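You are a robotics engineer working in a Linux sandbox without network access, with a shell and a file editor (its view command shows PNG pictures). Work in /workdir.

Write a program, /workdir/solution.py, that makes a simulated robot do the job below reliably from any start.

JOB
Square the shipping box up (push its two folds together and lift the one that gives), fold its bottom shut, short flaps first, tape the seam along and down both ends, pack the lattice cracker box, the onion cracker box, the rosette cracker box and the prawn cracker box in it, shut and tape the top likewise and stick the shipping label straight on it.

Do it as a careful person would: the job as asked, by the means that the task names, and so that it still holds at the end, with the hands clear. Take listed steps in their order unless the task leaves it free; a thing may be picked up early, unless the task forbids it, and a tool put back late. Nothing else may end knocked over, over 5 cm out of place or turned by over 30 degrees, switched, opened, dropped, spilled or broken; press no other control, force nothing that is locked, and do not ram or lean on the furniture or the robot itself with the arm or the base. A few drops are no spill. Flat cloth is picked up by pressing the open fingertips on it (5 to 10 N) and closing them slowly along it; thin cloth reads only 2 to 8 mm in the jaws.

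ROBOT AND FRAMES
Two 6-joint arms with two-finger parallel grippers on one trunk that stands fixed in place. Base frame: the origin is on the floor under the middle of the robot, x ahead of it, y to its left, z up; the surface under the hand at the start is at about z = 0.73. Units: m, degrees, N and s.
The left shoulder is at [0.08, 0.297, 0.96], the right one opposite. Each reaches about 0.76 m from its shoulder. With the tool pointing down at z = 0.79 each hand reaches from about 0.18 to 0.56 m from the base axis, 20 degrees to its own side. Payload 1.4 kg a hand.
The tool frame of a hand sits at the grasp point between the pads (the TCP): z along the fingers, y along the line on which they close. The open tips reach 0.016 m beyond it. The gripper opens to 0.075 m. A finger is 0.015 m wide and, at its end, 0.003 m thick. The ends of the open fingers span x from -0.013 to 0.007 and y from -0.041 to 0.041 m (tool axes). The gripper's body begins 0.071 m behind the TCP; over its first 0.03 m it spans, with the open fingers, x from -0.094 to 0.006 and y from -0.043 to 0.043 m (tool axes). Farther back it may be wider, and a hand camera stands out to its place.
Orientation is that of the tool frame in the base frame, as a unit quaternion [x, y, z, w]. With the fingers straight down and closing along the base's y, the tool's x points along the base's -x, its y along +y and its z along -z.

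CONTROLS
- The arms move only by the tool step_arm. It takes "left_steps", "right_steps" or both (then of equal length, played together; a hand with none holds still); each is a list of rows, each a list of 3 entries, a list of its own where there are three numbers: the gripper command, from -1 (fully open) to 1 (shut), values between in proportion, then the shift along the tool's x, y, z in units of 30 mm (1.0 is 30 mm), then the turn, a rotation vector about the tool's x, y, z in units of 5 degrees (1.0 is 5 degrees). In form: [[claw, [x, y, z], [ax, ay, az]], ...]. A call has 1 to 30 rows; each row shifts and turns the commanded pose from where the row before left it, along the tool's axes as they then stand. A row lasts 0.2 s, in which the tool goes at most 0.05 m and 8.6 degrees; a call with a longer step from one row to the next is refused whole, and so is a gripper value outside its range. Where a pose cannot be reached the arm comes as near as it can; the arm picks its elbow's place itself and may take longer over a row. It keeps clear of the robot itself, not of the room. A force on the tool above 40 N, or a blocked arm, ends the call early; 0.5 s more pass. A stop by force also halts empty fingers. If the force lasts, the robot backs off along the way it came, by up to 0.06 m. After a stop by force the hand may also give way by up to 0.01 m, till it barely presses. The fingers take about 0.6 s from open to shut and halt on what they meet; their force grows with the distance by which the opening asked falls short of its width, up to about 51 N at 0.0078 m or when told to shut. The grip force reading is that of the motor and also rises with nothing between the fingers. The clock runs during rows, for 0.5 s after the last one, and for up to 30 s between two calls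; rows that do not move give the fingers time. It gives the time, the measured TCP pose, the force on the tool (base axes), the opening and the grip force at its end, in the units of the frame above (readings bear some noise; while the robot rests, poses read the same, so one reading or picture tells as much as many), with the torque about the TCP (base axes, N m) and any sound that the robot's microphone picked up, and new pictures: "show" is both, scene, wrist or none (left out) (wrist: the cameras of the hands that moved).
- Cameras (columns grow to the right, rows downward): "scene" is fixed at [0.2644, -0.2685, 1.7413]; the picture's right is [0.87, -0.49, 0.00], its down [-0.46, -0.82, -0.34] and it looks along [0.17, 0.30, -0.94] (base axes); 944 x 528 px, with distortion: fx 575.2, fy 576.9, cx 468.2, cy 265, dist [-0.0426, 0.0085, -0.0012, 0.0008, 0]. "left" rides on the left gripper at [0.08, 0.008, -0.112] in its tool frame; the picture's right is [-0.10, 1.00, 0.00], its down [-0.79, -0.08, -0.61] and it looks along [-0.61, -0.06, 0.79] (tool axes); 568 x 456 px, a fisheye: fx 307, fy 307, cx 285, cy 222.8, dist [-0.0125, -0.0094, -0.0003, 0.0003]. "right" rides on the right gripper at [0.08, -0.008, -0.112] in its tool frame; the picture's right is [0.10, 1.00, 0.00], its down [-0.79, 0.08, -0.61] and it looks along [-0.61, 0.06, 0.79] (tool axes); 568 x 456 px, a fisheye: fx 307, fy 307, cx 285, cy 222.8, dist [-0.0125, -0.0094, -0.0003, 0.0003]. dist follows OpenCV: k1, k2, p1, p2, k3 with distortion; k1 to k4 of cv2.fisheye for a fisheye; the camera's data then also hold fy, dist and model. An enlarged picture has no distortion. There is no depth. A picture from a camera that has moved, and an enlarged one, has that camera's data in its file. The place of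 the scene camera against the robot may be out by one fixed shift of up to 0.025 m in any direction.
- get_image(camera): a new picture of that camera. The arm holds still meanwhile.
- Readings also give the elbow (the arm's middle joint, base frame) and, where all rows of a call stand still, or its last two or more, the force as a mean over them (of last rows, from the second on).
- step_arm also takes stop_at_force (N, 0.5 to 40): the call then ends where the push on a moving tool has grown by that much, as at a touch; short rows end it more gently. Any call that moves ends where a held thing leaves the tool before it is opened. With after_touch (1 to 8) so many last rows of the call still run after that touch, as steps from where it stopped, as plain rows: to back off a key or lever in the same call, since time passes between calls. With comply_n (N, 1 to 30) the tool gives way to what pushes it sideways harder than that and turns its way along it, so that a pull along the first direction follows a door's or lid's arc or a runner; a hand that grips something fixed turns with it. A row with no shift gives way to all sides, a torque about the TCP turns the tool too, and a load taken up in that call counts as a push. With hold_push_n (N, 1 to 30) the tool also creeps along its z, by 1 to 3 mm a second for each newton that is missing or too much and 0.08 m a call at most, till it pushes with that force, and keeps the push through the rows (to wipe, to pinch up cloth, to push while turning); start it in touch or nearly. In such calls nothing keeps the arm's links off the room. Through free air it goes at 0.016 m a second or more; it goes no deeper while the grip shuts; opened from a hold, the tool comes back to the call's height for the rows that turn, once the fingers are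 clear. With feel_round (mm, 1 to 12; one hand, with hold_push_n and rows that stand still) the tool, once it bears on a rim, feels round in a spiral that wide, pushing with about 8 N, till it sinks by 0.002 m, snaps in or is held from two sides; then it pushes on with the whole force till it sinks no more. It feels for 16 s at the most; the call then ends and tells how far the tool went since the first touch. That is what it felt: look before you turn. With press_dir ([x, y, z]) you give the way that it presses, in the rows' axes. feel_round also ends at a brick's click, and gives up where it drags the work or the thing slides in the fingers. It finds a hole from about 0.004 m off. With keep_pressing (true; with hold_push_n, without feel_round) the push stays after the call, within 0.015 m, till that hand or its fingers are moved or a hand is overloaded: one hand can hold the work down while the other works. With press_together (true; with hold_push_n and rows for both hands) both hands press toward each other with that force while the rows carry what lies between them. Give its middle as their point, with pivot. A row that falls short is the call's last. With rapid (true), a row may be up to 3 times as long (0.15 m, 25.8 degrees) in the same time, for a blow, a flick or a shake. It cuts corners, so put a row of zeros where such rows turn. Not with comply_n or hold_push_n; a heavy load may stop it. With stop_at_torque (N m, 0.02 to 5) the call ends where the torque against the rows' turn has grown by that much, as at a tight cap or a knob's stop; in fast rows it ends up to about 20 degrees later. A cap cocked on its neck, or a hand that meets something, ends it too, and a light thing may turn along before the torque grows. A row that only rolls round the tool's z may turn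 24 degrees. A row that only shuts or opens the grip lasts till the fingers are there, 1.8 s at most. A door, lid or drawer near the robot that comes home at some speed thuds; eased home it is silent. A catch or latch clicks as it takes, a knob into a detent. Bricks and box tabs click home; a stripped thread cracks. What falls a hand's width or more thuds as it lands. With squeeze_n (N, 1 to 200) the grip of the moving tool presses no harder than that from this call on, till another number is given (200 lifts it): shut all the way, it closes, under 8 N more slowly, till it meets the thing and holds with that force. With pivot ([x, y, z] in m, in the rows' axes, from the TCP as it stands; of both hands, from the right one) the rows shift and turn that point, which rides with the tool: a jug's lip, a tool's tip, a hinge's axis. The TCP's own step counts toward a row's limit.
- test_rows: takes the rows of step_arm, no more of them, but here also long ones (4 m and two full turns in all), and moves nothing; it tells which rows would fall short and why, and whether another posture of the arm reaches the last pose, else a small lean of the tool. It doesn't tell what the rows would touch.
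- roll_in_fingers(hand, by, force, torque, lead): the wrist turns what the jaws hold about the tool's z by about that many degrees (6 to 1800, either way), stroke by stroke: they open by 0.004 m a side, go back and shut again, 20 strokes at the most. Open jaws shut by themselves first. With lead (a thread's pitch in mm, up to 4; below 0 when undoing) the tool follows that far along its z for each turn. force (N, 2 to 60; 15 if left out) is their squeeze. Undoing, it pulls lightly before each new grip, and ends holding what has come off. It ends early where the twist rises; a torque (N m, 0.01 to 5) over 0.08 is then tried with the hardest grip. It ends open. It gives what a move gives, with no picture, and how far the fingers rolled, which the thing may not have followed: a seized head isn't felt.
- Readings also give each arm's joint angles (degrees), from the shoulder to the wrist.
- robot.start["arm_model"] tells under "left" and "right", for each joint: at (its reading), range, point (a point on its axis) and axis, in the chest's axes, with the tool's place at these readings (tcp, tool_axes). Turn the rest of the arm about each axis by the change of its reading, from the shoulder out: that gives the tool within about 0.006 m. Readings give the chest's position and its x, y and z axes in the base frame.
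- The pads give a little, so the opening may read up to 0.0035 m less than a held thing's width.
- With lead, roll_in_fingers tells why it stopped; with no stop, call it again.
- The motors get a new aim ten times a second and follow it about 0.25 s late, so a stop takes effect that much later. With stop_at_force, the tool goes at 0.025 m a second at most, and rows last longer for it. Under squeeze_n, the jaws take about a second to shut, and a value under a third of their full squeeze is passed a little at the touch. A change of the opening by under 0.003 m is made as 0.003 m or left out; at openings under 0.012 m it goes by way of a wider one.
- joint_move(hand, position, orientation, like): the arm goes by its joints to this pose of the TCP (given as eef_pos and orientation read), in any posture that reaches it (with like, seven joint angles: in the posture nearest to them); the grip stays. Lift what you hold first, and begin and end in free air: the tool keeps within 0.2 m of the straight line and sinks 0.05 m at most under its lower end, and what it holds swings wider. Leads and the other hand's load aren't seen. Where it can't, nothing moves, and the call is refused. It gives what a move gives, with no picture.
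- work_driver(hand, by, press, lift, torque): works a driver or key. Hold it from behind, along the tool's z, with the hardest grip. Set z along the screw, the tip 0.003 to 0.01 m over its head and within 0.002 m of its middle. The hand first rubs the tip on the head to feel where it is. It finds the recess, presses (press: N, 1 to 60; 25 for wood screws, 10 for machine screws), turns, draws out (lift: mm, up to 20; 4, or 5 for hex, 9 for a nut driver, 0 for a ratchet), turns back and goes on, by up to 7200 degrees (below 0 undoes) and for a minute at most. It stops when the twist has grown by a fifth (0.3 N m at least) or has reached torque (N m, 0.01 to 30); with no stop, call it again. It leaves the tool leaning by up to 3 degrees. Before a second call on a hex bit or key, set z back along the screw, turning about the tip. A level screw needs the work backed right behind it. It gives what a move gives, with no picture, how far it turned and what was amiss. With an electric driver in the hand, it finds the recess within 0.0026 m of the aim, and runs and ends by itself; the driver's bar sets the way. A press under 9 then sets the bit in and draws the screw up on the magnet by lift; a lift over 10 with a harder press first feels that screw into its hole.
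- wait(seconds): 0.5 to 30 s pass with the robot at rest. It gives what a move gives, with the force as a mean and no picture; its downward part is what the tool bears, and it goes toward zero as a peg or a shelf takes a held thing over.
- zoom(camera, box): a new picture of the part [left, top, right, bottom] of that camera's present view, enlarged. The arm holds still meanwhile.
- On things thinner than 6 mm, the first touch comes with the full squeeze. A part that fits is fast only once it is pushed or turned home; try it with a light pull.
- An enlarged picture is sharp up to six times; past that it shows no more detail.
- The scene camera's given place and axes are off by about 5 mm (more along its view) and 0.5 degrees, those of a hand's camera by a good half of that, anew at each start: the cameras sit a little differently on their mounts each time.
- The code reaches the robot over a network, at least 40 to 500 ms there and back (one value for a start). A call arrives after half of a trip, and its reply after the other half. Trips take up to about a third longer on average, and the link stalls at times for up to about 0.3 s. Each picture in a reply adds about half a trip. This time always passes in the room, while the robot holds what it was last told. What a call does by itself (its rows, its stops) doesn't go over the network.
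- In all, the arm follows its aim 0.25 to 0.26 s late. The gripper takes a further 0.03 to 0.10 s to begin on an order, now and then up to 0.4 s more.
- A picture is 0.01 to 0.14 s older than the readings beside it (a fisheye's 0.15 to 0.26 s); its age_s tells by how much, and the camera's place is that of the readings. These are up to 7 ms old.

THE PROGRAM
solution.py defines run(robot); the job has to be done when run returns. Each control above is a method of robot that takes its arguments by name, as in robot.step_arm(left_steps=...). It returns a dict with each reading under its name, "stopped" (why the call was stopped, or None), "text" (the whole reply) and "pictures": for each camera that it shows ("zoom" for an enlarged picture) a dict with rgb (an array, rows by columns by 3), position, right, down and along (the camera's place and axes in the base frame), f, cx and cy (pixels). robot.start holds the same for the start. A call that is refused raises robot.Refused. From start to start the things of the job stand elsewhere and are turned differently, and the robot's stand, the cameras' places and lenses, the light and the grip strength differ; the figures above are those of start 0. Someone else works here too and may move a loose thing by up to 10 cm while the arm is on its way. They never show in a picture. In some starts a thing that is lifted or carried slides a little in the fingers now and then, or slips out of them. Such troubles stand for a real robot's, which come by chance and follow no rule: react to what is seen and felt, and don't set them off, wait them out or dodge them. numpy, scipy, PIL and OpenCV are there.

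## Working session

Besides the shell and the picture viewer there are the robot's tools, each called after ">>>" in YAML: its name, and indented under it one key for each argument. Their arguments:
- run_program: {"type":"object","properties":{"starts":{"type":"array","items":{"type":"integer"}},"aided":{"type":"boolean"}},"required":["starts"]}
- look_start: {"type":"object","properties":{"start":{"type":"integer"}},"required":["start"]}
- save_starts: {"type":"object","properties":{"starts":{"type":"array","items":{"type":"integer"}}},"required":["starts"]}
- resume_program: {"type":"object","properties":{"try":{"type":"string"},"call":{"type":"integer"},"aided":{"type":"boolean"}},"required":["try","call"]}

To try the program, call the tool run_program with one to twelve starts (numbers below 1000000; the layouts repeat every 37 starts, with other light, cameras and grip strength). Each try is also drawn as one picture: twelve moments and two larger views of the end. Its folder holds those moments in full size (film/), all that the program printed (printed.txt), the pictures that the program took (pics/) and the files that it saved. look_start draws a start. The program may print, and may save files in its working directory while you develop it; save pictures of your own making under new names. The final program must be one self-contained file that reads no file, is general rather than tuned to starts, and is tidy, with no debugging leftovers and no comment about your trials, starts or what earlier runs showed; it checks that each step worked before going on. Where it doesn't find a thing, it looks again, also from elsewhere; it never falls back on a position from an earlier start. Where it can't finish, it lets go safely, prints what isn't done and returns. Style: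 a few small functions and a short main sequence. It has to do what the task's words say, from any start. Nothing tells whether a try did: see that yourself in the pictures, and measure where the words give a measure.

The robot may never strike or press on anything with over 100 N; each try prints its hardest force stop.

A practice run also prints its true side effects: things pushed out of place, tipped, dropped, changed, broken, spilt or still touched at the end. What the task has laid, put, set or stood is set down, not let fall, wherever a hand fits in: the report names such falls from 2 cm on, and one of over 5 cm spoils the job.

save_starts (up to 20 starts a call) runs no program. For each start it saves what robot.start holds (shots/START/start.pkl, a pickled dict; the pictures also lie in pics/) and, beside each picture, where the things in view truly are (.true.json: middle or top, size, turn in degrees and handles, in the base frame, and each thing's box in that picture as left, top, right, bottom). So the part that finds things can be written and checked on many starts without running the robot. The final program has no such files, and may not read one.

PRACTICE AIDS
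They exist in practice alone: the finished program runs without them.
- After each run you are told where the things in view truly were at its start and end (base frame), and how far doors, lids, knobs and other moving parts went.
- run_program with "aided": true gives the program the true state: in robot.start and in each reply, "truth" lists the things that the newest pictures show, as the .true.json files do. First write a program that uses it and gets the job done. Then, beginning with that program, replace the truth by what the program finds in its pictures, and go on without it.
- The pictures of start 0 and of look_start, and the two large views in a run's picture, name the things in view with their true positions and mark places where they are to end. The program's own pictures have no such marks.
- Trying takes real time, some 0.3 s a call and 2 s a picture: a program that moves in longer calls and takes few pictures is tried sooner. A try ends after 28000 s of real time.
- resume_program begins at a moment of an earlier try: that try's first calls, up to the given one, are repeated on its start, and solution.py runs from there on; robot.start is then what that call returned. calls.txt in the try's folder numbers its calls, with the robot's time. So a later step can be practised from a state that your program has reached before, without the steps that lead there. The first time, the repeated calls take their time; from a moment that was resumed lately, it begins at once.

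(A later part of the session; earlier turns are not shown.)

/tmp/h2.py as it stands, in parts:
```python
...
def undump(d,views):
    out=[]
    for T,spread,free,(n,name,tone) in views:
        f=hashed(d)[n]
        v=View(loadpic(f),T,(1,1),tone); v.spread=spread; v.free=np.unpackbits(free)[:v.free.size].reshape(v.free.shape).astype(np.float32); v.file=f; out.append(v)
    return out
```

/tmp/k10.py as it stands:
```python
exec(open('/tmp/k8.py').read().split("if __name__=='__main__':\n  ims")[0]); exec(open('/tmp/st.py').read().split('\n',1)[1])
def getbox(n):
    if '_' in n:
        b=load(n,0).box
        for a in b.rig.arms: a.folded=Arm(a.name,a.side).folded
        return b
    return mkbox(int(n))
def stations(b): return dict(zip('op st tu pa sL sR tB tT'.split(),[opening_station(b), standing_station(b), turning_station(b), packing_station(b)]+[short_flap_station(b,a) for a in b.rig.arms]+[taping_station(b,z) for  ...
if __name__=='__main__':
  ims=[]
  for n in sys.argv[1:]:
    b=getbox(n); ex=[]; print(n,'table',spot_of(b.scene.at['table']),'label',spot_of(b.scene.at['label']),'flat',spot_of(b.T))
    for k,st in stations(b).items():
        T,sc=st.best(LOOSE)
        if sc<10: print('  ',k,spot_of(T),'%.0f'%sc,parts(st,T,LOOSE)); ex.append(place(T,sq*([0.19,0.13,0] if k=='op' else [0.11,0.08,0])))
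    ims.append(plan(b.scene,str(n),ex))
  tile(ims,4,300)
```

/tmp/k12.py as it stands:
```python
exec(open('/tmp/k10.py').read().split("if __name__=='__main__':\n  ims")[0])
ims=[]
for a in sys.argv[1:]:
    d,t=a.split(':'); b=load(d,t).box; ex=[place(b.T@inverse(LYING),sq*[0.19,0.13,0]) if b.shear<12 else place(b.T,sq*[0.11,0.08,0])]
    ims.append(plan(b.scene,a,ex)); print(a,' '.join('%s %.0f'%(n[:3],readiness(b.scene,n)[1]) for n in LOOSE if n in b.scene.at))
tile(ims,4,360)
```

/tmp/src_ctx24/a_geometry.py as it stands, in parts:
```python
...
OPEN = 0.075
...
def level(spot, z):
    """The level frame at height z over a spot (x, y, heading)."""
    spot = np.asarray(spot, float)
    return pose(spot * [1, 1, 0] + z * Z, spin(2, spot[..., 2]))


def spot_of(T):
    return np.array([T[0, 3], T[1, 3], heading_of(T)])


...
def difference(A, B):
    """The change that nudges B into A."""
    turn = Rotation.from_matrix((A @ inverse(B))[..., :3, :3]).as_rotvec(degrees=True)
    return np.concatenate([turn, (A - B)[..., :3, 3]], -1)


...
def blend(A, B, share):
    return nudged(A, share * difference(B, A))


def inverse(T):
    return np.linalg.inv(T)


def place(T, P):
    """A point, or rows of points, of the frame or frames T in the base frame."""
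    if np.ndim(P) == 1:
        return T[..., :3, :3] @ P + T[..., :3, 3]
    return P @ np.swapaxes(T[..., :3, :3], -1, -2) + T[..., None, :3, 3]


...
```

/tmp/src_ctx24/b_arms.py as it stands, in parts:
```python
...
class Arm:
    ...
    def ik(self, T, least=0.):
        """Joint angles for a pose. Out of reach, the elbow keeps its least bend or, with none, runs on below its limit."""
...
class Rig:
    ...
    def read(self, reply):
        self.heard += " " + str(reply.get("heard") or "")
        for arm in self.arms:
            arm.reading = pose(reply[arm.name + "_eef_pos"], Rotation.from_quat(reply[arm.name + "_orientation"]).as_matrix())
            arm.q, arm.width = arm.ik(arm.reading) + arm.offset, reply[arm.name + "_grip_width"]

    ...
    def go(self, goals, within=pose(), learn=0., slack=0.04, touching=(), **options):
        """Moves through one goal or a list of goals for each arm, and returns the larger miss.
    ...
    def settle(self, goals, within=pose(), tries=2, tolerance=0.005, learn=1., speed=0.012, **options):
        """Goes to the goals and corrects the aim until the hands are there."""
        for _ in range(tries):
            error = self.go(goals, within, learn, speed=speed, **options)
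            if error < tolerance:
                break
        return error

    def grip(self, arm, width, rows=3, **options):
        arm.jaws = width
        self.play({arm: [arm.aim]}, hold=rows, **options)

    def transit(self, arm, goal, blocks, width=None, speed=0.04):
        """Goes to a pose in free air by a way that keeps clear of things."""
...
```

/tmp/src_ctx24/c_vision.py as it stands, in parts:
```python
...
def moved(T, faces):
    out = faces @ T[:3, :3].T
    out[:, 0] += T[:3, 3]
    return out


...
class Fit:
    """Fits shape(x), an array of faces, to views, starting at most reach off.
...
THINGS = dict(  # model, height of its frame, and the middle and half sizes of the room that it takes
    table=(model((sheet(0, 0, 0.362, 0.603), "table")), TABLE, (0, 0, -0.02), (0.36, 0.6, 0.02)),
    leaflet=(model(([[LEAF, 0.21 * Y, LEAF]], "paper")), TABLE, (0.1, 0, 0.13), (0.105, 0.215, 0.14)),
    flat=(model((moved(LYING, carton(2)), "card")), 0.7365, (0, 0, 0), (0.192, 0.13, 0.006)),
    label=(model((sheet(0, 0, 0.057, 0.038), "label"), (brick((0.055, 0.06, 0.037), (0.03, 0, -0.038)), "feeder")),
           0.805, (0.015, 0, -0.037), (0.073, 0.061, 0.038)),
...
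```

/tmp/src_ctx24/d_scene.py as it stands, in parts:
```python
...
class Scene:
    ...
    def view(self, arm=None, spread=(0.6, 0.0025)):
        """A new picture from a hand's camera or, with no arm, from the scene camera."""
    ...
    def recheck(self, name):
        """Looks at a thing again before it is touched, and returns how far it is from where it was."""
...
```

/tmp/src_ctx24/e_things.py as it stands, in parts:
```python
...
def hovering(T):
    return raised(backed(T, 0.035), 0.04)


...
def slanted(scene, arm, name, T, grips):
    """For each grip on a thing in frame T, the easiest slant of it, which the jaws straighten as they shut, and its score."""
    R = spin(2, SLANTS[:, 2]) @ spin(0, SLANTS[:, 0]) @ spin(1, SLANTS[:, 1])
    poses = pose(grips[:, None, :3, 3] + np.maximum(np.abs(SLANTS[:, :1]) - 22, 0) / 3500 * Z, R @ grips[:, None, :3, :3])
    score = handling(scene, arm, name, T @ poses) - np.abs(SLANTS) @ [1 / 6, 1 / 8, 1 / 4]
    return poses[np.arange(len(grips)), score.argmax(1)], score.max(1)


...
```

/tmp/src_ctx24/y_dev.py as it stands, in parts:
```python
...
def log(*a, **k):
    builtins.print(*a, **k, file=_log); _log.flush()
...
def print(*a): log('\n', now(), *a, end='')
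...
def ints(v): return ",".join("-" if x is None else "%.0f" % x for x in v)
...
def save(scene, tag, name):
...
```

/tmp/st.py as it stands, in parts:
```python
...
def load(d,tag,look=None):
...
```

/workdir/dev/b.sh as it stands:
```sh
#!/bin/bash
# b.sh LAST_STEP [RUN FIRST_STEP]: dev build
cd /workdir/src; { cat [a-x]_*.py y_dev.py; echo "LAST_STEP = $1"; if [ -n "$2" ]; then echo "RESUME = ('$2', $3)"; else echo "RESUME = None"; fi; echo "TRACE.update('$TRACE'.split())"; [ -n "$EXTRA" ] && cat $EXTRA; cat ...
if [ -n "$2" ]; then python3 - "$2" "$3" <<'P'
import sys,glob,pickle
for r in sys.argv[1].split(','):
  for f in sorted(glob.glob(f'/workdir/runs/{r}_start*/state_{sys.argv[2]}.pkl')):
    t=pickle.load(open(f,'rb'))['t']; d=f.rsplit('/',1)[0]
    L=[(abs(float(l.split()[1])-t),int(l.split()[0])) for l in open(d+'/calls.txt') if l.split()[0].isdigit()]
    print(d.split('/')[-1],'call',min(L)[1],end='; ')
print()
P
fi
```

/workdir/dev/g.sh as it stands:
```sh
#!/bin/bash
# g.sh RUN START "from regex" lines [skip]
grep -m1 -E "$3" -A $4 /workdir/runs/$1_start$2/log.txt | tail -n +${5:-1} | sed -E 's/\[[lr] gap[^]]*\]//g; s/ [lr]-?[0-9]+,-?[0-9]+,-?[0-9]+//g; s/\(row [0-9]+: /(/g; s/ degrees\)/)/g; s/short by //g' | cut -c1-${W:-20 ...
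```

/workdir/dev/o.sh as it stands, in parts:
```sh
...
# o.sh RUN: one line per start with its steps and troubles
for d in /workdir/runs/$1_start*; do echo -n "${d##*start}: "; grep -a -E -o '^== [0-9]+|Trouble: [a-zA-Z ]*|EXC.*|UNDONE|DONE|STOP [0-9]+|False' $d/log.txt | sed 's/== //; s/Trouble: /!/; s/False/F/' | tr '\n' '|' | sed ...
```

View /workdir/pics/a.png

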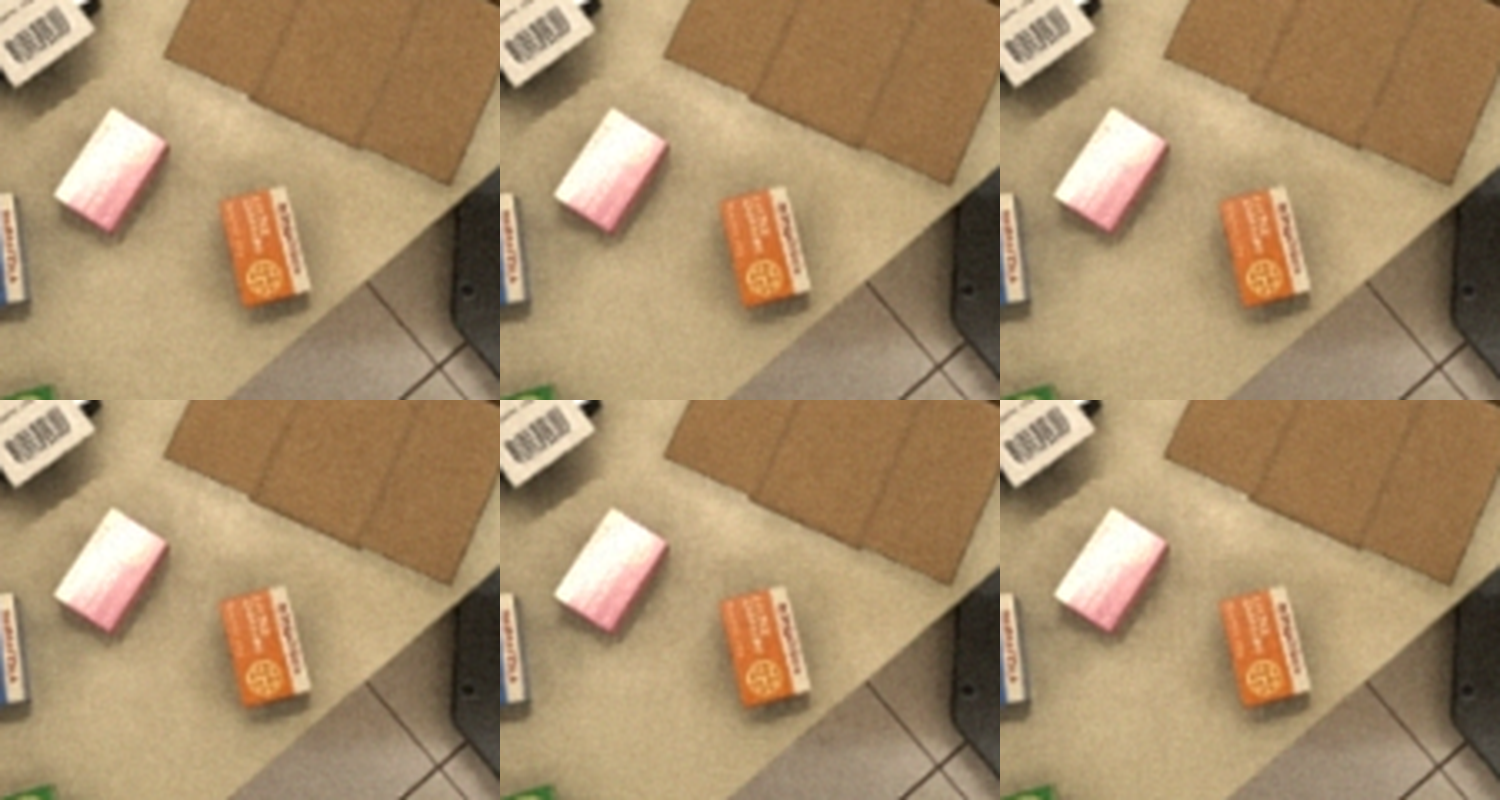

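```bash
cd /workdir; cat /tmp/v5.py; sed -n 101,106p src/y_dev.py; sed -n '/^class Fit/,/^def search/p' src/c_vision.py
```

```text
exec(open('/tmp/h2.py').read())
ims=[]
for a in sys.argv[1:]:
    d,n=a.split(':'); d='/workdir/runs/'+d.replace('_','_start'); f=sorted(glob.glob(f'{d}/find_{n}_*.pkl'))[0]; L=pickle.load(open(f,'rb')); vs=undump(d,L['views']); print(L['name'],L['true'],spot_of(L['at'][L['name']]) if L['name'] in L['at'] else None,len(vs))
    ims+=[draw(v) for v in vs[:3]]
tile(ims,3,520)
def find(s, name, views, spots=None):
    before = dict(s.at); ok = _find(s, name, views, spots); log("", name[:3], ok and off(name, s.at[name]), end=";"); FINDS.append(0)
    pickle.dump(dict(name=name, at=before, after=s.at.get(name), ok=ok, spots=None if spots is None else np.float16(spots), true=true_spot(name), views=dumped(views)), open("find_%s_%d.pkl" % (now()[1:], len(FINDS)), "wb"))
    return ok
FINDS = []
def dumped(views): return [(v.T, v.spread, np.packbits(v.free > 0.5), v.tag) for v in views]
class Fit:
    """Fits shape(x), an array of faces, to views, starting at most reach off.

    Leaves x, the nudges of the cameras, the covariance of both, how many points of the outline were found,
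    and their share of those that should have been.
    """

    def __init__(self, shape, colours, guess, spread, views, reach=0.02, spacing=0.012):
        self.shape, self.views, self.spacing, self.n = shape, views, spacing, len(guess)
        names = sorted(set(colours))
        self.colour = np.array([names.index(name) for name in colours])
        self.guess = np.r_[guess, np.zeros(6 * len(views))]
        self.spread = np.concatenate([spread] + [view.spread for view in views])
        self.state, self.information = np.zeros(len(self.guess)), np.eye(len(self.guess))
        self.layers = {view: view.layers(names) for view in views}
        while reach > 0.002:
            self.scatter(reach)
            reach *= 0.55
        for window in (0.005, 0.004, 0.003, 0.002):
            self.polish(window)
        values = self.guess + self.state * self.spread
        self.x, self.nudges = values[:self.n], values[self.n:].reshape(-1, 6)
        self.covariance = np.linalg.inv(self.information) * np.outer(self.spread, self.spread)

    def edges(self):
        values = self.guess + self.spread * (self.state + 1e-3 * np.eye(len(self.state) + 1, len(self.state), -1))
        shapes = [self.shape(v[:self.n]) for v in values[:self.n + 1]]
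        found = []
        for i, view in enumerate(self.views):
            own = self.n + 6 * i + np.arange(6)
            eyes = [inverse(nudged(view.T, values[j, own])) for j in np.r_[0, own + 1]]
            edge = Edges(view, [moved(eyes[0], s) for s in shapes] + [moved(eye, shapes[0]) for eye in eyes[1:]],
                         1e-3, self.colour, self.spacing)
            columns = np.eye(len(self.state))[np.r_[np.arange(self.n), own]]
            edge.motion, edge.slope = edge.motion @ columns, edge.slope @ columns
            found += [edge] * (len(edge.uv) > 3)
        return found

    def scatter(self, reach):
        """Tries random changes of about this size on blurred pictures and keeps the best."""
        edges = self.edges()
        if not edges:
            return
        slope = np.vstack([e.slope / e.scale[:, None] for e in edges])
        stiffness, modes = np.linalg.eigh(slope.T @ slope / len(slope) * 4 / reach ** 2)
        modes = modes / np.sqrt(1 + np.abs(stiffness)) * (stiffness > 0.05)
        gaps = [max(1.2, 0.3 * reach * np.median(e.scale)) for e in edges]
        blurred = [[cv2.GaussianBlur(m, (0, 0), 0.7 * gap) for m in self.layers[e.view]] for e, gap in zip(edges, gaps)]
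        best = np.zeros(len(self.state))
        for size in (1, 0.6, 0.35):
            tries = best + size * RANDOM.normal(size=(300, len(best))) @ modes.T * (np.arange(300) > 0)[:, None]
            score = sum(e.strength(e.uv + np.moveaxis(e.motion @ tries.T, -1, 0), layers, gap).sum(1)
                        for e, layers, gap in zip(edges, blurred, gaps))
            best = tries[np.argsort(0.004 * len(slope) * ((self.state + tries) ** 2).sum(1) - score)[:8]].mean(0)
        self.state += best

    def polish(self, window):
        """Pulls each border point to the strongest edge beside it, by weighted least squares."""
        self.information, pull = np.eye(len(self.state)), -self.state
        self.hits, self.sought = np.zeros((2, len(self.colour)))
        for e in self.edges():
            offsets = np.linspace(-1, 1, 25)[:, None] * np.maximum(window * e.scale, 2)
            strength = e.strength(e.uv + offsets[..., None] * e.normal, self.layers[e.view], 1.5)
            peak = np.maximum(strength - 0.7 * strength.max(0), 0) + 1e-9
            offset, noise = (peak * offsets).sum(0) / peak.sum(0), 0.7 + 0.001 * e.scale
            weight = np.maximum(strength.max(0), 0) / (1 + (offset / noise / 1.5) ** 2) / noise ** 2 / 3
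            self.information += e.slope.T @ (weight[:, None] * e.slope)
            pull = pull + e.slope.T @ (weight * offset)
            u, v = np.clip(e.uv + np.array([[[-3]], [[3]]]) * e.normal, 0, e.view.size - 1).astype(int).T
            counts = e.outline & (self.layers[e.view][-1][v, u].min(1) > 0.5)
            np.add.at(self.sought, e.face, counts)
            np.add.at(self.hits, e.face, counts & (strength.max(0) > 0.3))
        self.state += np.linalg.solve(self.information, pull)
        self.share = self.hits.sum() / (self.sought.sum() + 5)


def search(views, model, z, spots, penalty=0.4, samples=150):
```

```bash
cd /workdir; cat > /tmp/s6.py <<'EOF'
exec(open('/tmp/h2.py').read())
import re
for a in sys.argv[1:]:
    d='/workdir/runs/'+a.replace('_','_start'); row=[]
    for m in re.finditer(r'#(\d+) take (\w) (\w+) (-?\d+) .*?w(\d+) (True|False)',open(d+'/log.txt',errors='ignore').read()):
        n=int(m[1])
        if m[3]=='gun': continue
        fs=[f for k in range(n+2,n+7) for f in glob.glob(f'{d}/find_{k}_*.pkl')]
        if not fs: continue
        L=pickle.load(open(fs[0],'rb'))
        if not L['ok'] or abs(L['after'][2,3]-0.749)>0.002: continue
        vs=[v for v in undump(d,L['views']) if ('left' if m[2]=='l' else 'right') in v.file]
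        if not vs: continue
        v=vs[0]; v.spread=np.repeat((0.01,0.0001),3); (faces,col),z,_,_=THINGS[L['name']]
        f=Fit(lambda x: moved(level(x,z),faces),col,spot_of(L['after']),(0.02,0.02,15),[v],0.012,0.008)
        D=inverse(L['after'])@level(f.x,z); row.append('%s%s:%.0f,%.0f%s'%(m[2],m[4],D[0,3]*1000,D[1,3]*1000,'' if m[6]=='True' else '!'))
    print(a,' '.join(row[:14]))
EOF
python3 /tmp/s6.py 136_170 136_182 136_176 136_157 136_184 136_154 136_149 135_129 135_132
```

```text
136_170 l8:1,0! r4:-3,1 l-5:-1,1! l5:-4,-0 l5:3,-1
136_182 l8:-3,1 r8:-0,-1 l1:-1,-1! l-9:8,-5! l7:-2,0 l0:-1,-1! l5:-3,0 l2:2,-2 l7:2,-0 l0:1,1! l0:1,2! l0:1,-0! l-0:1,1! l-0:1,0!
136_176 l8:6,-3 r8:-1,-2 l5:-6,1 l-4:13,1 l8:11,-4! l8:14,-2 l8:6,-2 l5:7,-3 l8:5,-1 l0:-4,1 l8:-3,1 l-0:1,-2 l8:2,-0
136_157 l7:1,0 l-6:2,1 l4:-1,-0! l6:3,-0 l3:-0,-0 l5:2,-0! l8:1,-0 l7:6,11!
136_184 l8:0,-0 l8:-1,-0 l8:0,-0 l8:1,-0 l8:1,-2 l6:0,-1 l8:1,-0 l5:-3,0! l8:-3,0 l2:-0,0 l5:-1,-2! l4:3,-1
136_154 l8:1,-0! l8:-0,-1 l5:0,-2 l8:0,-0 l6:3,-2
136_149 l8:6,2! l7:2,-1 l8:1,2 l8:1,1 l8:4,-0 l6:2,-3! l4:1,-3 l8:1,-3 l8:5,-1
135_129 l8:-1,0 l3:1,2 l1:-1,-0 l7:-1,0 l7:-1,-0! l7:2,-0 l5:0,-0 l7:0,-0
135_132 l8:-0,-1 l8:3,-0 l4:-1,-2 l4:-0,-2 l7:-1,-0 l3:-1,-0 l8:-3,1
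```

```bash
cd /workdir; cat > /tmp/ex1.py <<'EOF'
MOST=0
_t2=take
def take(scene, arm, name, grip):
    if name!='lattice': return _t2(scene,arm,name,grip)
    rig=scene.rig; T=scene.at[name]; slant=slanted(scene,arm,name,T,grip[None])[0][0]; log('\n grip',slant[:3,3],slant[:3,2],slant[:3,1],'q',arm.ik(T@slant).round())
    scene.transit(arm,hovering(T@slant),OPEN); scene.recheck(name); T=scene.at[name]; G=T@slant
    rig.settle({arm:blend(G,hovering(G),0.7)})
    for s in (0.7,0.5,0.3,0):
        P=blend(G,hovering(G),s); rig.go({arm:P},learn=1e-6,speed=0.012); scene.view(arm)
        log('\n',s,ints(place(inverse(T),place(arm.pose,arm.tip))*1000),'err',ints(difference(inverse(T)@arm.pose,inverse(T)@P)*[1,1,1,1000,1000,1000]),'q',(arm.q-arm.ik(P)).round(1),'w',arm.width)
    raise Enough
EOF
EXTRA=/tmp/ex1.py dev/b.sh 0 136 0 >/dev/null
```

```text
(no output)
```

>>> resume_program:
  try: "136_start170"
  call: 54
  aided: true

```text
start 170: the program ran to its end; ended at 185 s after 51 calls; force stops 0; side effects: order lattice is still touched; picture: runs/138_start170/film.png
truly, at the start (base frame, m): shipping box middle [0.422, -0.126, 0.732], turned -110.0 degrees; lattice cracker box middle [0.483, 0.084, 0.749], turned 109.0 degrees; shipping box inside top [0.38, -0.111, 0.813], turned -110.0 degrees; onion cracker box middle [0.65, 0.254, 0.749], turned -69.0 degrees; rosette cracker box middle [0.61, 0.033, 0.749], turned -117.0 degrees; prawn cracker box middle [0.703, 0.107, 0.749], turned 103.0 degrees; shipping label middle [0.696, -0.087, 0.805], turned -138.0 degrees; shipping box left bottom flap middle [0.35, -0.068, 0.738], turned to 0.0 degrees (shut 90.0, open 0.0); shipping box front bottom flap middle [0.336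, -0.095, 0.732], turned to 0.0 degrees (shut 90.0, open 0.0); shipping box left wall middle [0.432, -0.098, 0.738], turned to 2.0 degrees (shut 90.0, open 0.0); shipping box back bottom flap middle [0.282, -0.246, 0.741], turned to 0.0 degrees (shut 90.0, open 0.0); shipping box back wall middle [0.368, -0.277, 0.741], turned to 178.0 degrees (shut 90.0, open 0.0); shipping box left top flap middle [0.514, -0.127, 0.738], turned to 0.0 degrees (shut 90.0, open 0.0); shipping box front top flap middle [0.508, -0.157, 0.732], turned to 0.0 degrees (shut 90.0, open 0.0); shipping box back top flap middle [0.454, -0.308, 0.741], turned to 0.0 degrees (shut 90.0, open 0.0); red tape gun middle [0.202, -0.379, 0.759], turned -45.0 degrees
truly, at the end (base frame, m): shipping box middle [0.422, -0.126, 0.732], turned -110.0 degrees; lattice cracker box middle [0.532, 0.043, 0.749], turned 107.0 degrees; shipping box inside top [0.38, -0.111, 0.813], turned -110.0 degrees; onion cracker box middle [0.65, 0.254, 0.749], turned -69.0 degrees; rosette cracker box middle [0.612, 0.033, 0.749], turned -116.0 degrees; prawn cracker box middle [0.703, 0.107, 0.749], turned 103.0 degrees; shipping label middle [0.696, -0.087, 0.805], turned -138.0 degrees; shipping box left wall middle [0.432, -0.098, 0.738], turned to 2.0 degrees (shut 90.0, open 0.0); shipping box left top flap middle [0.514, -0.127, 0.738], turned to 0.0 degrees (shut 90.0, open 0.0); shipping box left bottom flap middle [0.35, -0.068, 0.738], turned to 0.0 degrees (shut 90.0, open 0.0); shipping box front top flap middle [0.508, -0.157, 0.732], turned to 0.0 degrees (shut 90.0, open 0.0); shipping box front bottom flap middle [0.336, -0.095, 0.732], turned to 0.0 degrees (shut 90.0, open 0.0); label feeder middle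 [0.713, -0.106, 0.767], turned -138.0 degrees; red tape gun middle [0.103, -0.569, 0.759], turned -31.0 degrees; shipping box back wall middle [0.368, -0.277, 0.741], turned to 178.0 degrees (shut 90.0, open 0.0); shipping box back top flap middle [0.454, -0.308, 0.741], turned to 0.0 degrees (shut 90.0, open 0.0)
truly, parts that move: shipping box left bottom flap turns from 90 (shut) to 0 (open) degrees: 0 at the start, 0 to 0 on the way, 0 at the end; shipping box front bottom flap turns from 90 (shut) to 0 (open) degrees: 0 at the start, 0 to 0 on the way, 0 at the end; shipping box left wall turns from 90 (shut) to 0 (open) degrees: 2 at the start, 2 to 2 on the way, 2 at the end; shipping box back bottom flap turns from 90 (shut) to 0 (open) degrees: 0 at the start, 0 to 0 on the way, 0 at the end; shipping box back wall turns from 90 (shut) to 0 (open) degrees: 178 at the start, 178 to 178 on the way, 178 at the end; shipping box left top flap turns from 90 (shut) to 0 (open) degrees: 0 at the start, 0 to 0 on the way, 0 at the end; shipping box front top flap turns from 90 (shut) to 0 (open) degrees: 0 at the start, 0 to 0 on the way, 0 at the end; shipping box back top flap turns from 90 (shut) to 0 (open) degrees: 0 at the start, 0 to 0 on the way, 0 at the end
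```

```bash
cd /workdir; tail -6 runs/138_start170/log.txt; python3 - <<'EOF'
import glob
from PIL import Image
fs=sorted(glob.glob('/workdir/runs/138_start170/pics/*left.png'))[-4:]
W=Image.new('RGB',(1400,350))
for k,f in enumerate(fs): W.paste(Image.open(f).crop((135,20,435,320)).resize((350,350),Image.LANCZOS),(k*350,0))
W.save('/workdir/pics/a.png')
EOF
```

```text
 0.5 -27,-2,26 err -1,0,-0,-5,-2,2 q [ 0.3  0.4 -1.1  0.1  0.  -0.2] w 0.075

 0.3 -27,-2,18 err -0,0,-0,-3,-2,8 q [ 0.1 -0.4 -1.3  1.2  0.  -0.1] w 0.0749

 0 -37,-10,16 err -2,2,0,-9,-9,28 q [ 0.1 -2.5 -1.9  1.7  0.4  0.1] w 0.0749
```

View /workdir/pics/a.png

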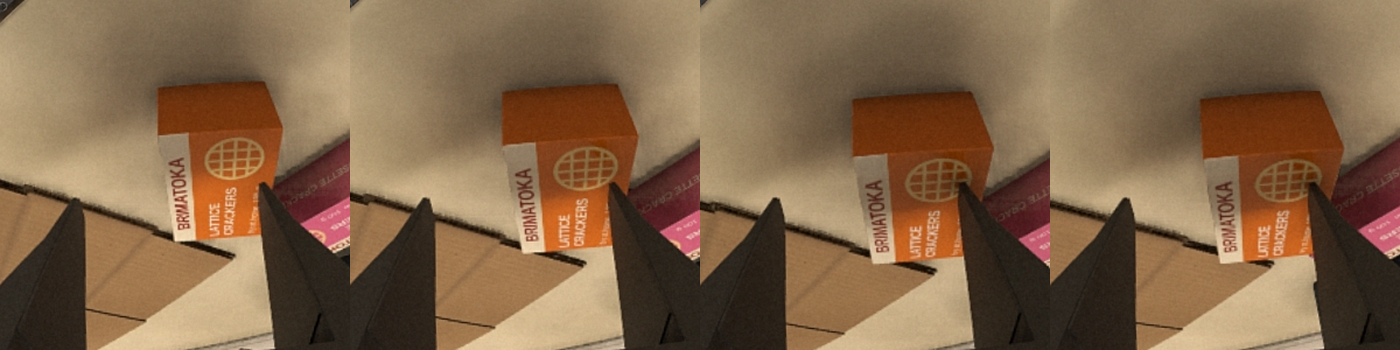

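```bash
cd /workdir; W=150 dev/g.sh 136 182 "^== 0" 12 | sed 's/spot ([^)]*) -\?[0-9]*//g';  W=130 dev/g.sh 136 182 "^== 7" 14; W=150 dev/g.sh 136 176 "^== 0" 12 | sed 's/spot ([^)]*) -\?[0-9]*//g'; W=130 dev/g.sh 136 176 "^== 7" 22 | grep -v stow; python3 /tmp/k12.py 136_182:0 136_182:1 136_182:7 136_182:57 136_176:0 136_176:1 136_176:7 136_170:0
```

```text
== 0 make_room #55 t=88
 #55 take r gun 3 gun 8,-2/-1; w22 True
 #63 put gun (0.000,-0.575,-30) inhand 0 -15,0,-1 60 gun 5,-4/-0; 
 #73 take l lat 8 lat 13,-2/-1; w54 True
 #81 put lat (0.675,0.200,30) lat 14,-2/-2;  
 #91 take r ros 8 ros 9,-2/-1; w54 True
 #99 put ros (0.550,0.050,-150) ros 9,-4/-1;  
 #110 take l oni 1 oni 14,-1/-1; oni 14,-2/-2; w75 False  
 #122 take l pra -9 pra 12,-3/-0;   STOP 130 in row 5 (left hand): the arm was blocked (hand on something o  pra False; w75 False spot (0.464,-0.064,-
== 1 unfold #134 t=250  JUMPl moved 3 0 1.7s JUMPr moved 3 0 0.8s
 #141 slide (0.411,-0.276,-152) mv1 2[-0,0,-0,0] 96 T2[0,-0,0,0] e7,-2,0/-1 
 #149 slide (0.424,-0.245,-119) mv5 2[-0,0,-0,-0] 92 T2[0,-0,0,0] e7,-3,-0/-1 
 #153 slide (0.424,-0.245,-119) mv1 2[0,0,-0,-0] 95 T2[0,-0,0,0] e8,-2,-0/-1 
== 7 pack #663 t=1040
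 #663 take l lat 7 lat 13,1/-0; w54 True
 #676 stow (0.448,-0.077,-66) mv4 89[1,-2,5,-3] 89 T89[1,-0,7,-0] e6,-0,4/-1 
 #689 take l oni 0 oni 14,-3/-2; w75 False
 #692 take l oni 5 oni 14,1/-1; w54 True
 #704 stow (0.456,-0.072,-65) mv10 89[1,-3,5,-3] 80 T89[1,-0,7,-0] e5,3,4/-1 
 #717 take l ros -3 ros False; ros False; ros 15,-5/-2; w75 False
 #727 take l pra 2 pra 13,-3/-1; w54 True
 #736 put pra (0.675,0.175,150) pra 15,-1/-1;
 #745 take l pra 7 pra 14,-1/-1; w54 True
 #756 stow (0.438,-0.080,-65) mv19 89[0,-3,5,-3] 81 T89[-1,-0,5,-0] e7,3,4/-1 
 #768 take l ros -4 ros False; ros False; ros 13,-3/-1; w75 False
 #780 take l ros 0 ros 14,-5/-1; ros 15,-3/-1; w75 False
 #792 take l ros 0 ros 15,-3/-1; ros 15,-2/-0; w75 False
 #805 take l ros 0 ros 15,-5/-0; ros 17,-2/0; w75 False
== 0 make_room #55 t=113 gun False; gun 0,-2/0;
 #66 take r gun 3 gun -2,-3/0; w22 True
 #75 put gun (0.000,-0.600,-30) inhand 0 -14,-0,-0 77 gun -2,-3/-0; 
 #85 take l lat 8 lat -2,-2/-1; w54 True
 #93 put lat (0.675,0.200,150) lat 0,4/0;  
 #103 take r ros 8 ros 1,-4/-1; w54 True
 #112 put ros (0.625,0.050,-150) ros 3,-3/-1;  
 #124 take l oni 5 oni -1,-1/-0; w54 True
 #133 put oni (0.600,0.125,30) oni 1,-1/-1;  
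 #142 take l pra -4 pra 3,-0/-1; w54 True
 #151 put pra (0.525,0.050,120) pra 0,1/-1; 
== 1 unfold #160 t=367 
 #165 slide (0.394,-0.272,-158) mv1 2[-0,0,-0,0] 95 T2[0,-0,0,0] e-2,-2,-0/-0 
== 7 pack #531 t=1068
 #531 take l lat 8 lat -2,3/-0; w74 False
 #536 take l lat 8 lat 3,-1/-0; w54 True
 #544 put lat (0.675,0.200,150) lat 3,0/-1;
 #552 take l lat 8 lat -2,2/-0; w54 True
 #574 take l pra 5 pra 2,-3/-1; w54 True
 #583 put pra (0.675,0.200,150) pra 2,1/-0;
 #592 take l pra 8 pra -2,3/-0; w54 True
 #617 take l oni 0 oni -2,2/-0; w54 True
 #626 put oni (0.675,0.200,-30) oni -2,5/0;
 #634 take l oni 8 oni -2,5/0; w54 True
 #658 take l ros -4 ros False; ros False; ros 5,-3/-1; ros 5,-3/0; w75 False
 #681 take l ros -0 ros 1,-1/-1; w55 True
 #690 put ros (0.575,0.100,90) ros -2,-0/-0;
 #700 take l ros 8 ros 2,4/0; w54 True
 #728 pack (0.443,-0.089,-60) mv15 90[3,-4,3,-0] 88 T88[1,-1,4,1] e1,5,3/-0 
== 8 fold_short_flaps #728 t=1523
 #733 take (0.442,-0.090,-60) mv1 89[2,-5,2,2] 78 T88[1,-1,4,1] e-0,4,4/-0  spot (0.464,-0.100,-85) 16
136_182:0 gun -1 lat 8 oni 3 ros -2 pra -25
136_182:1 gun 8 lat 7 oni -2 ros 8 pra -24
136_182:7 gun 8 lat 7 oni -2 ros -11 pra -24
136_182:57 gun 8 ros -5
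136_176:0 gun -13 lat 8 oni 7 ros -4 pra -5
136_176:1 gun 8 lat 8 oni 2 ros -2 pra 1
136_176:7 gun 8 lat 8 oni -2 ros -12 pra 1
136_170:0 gun -23 lat 8 oni 5 ros -1 pra -8
```

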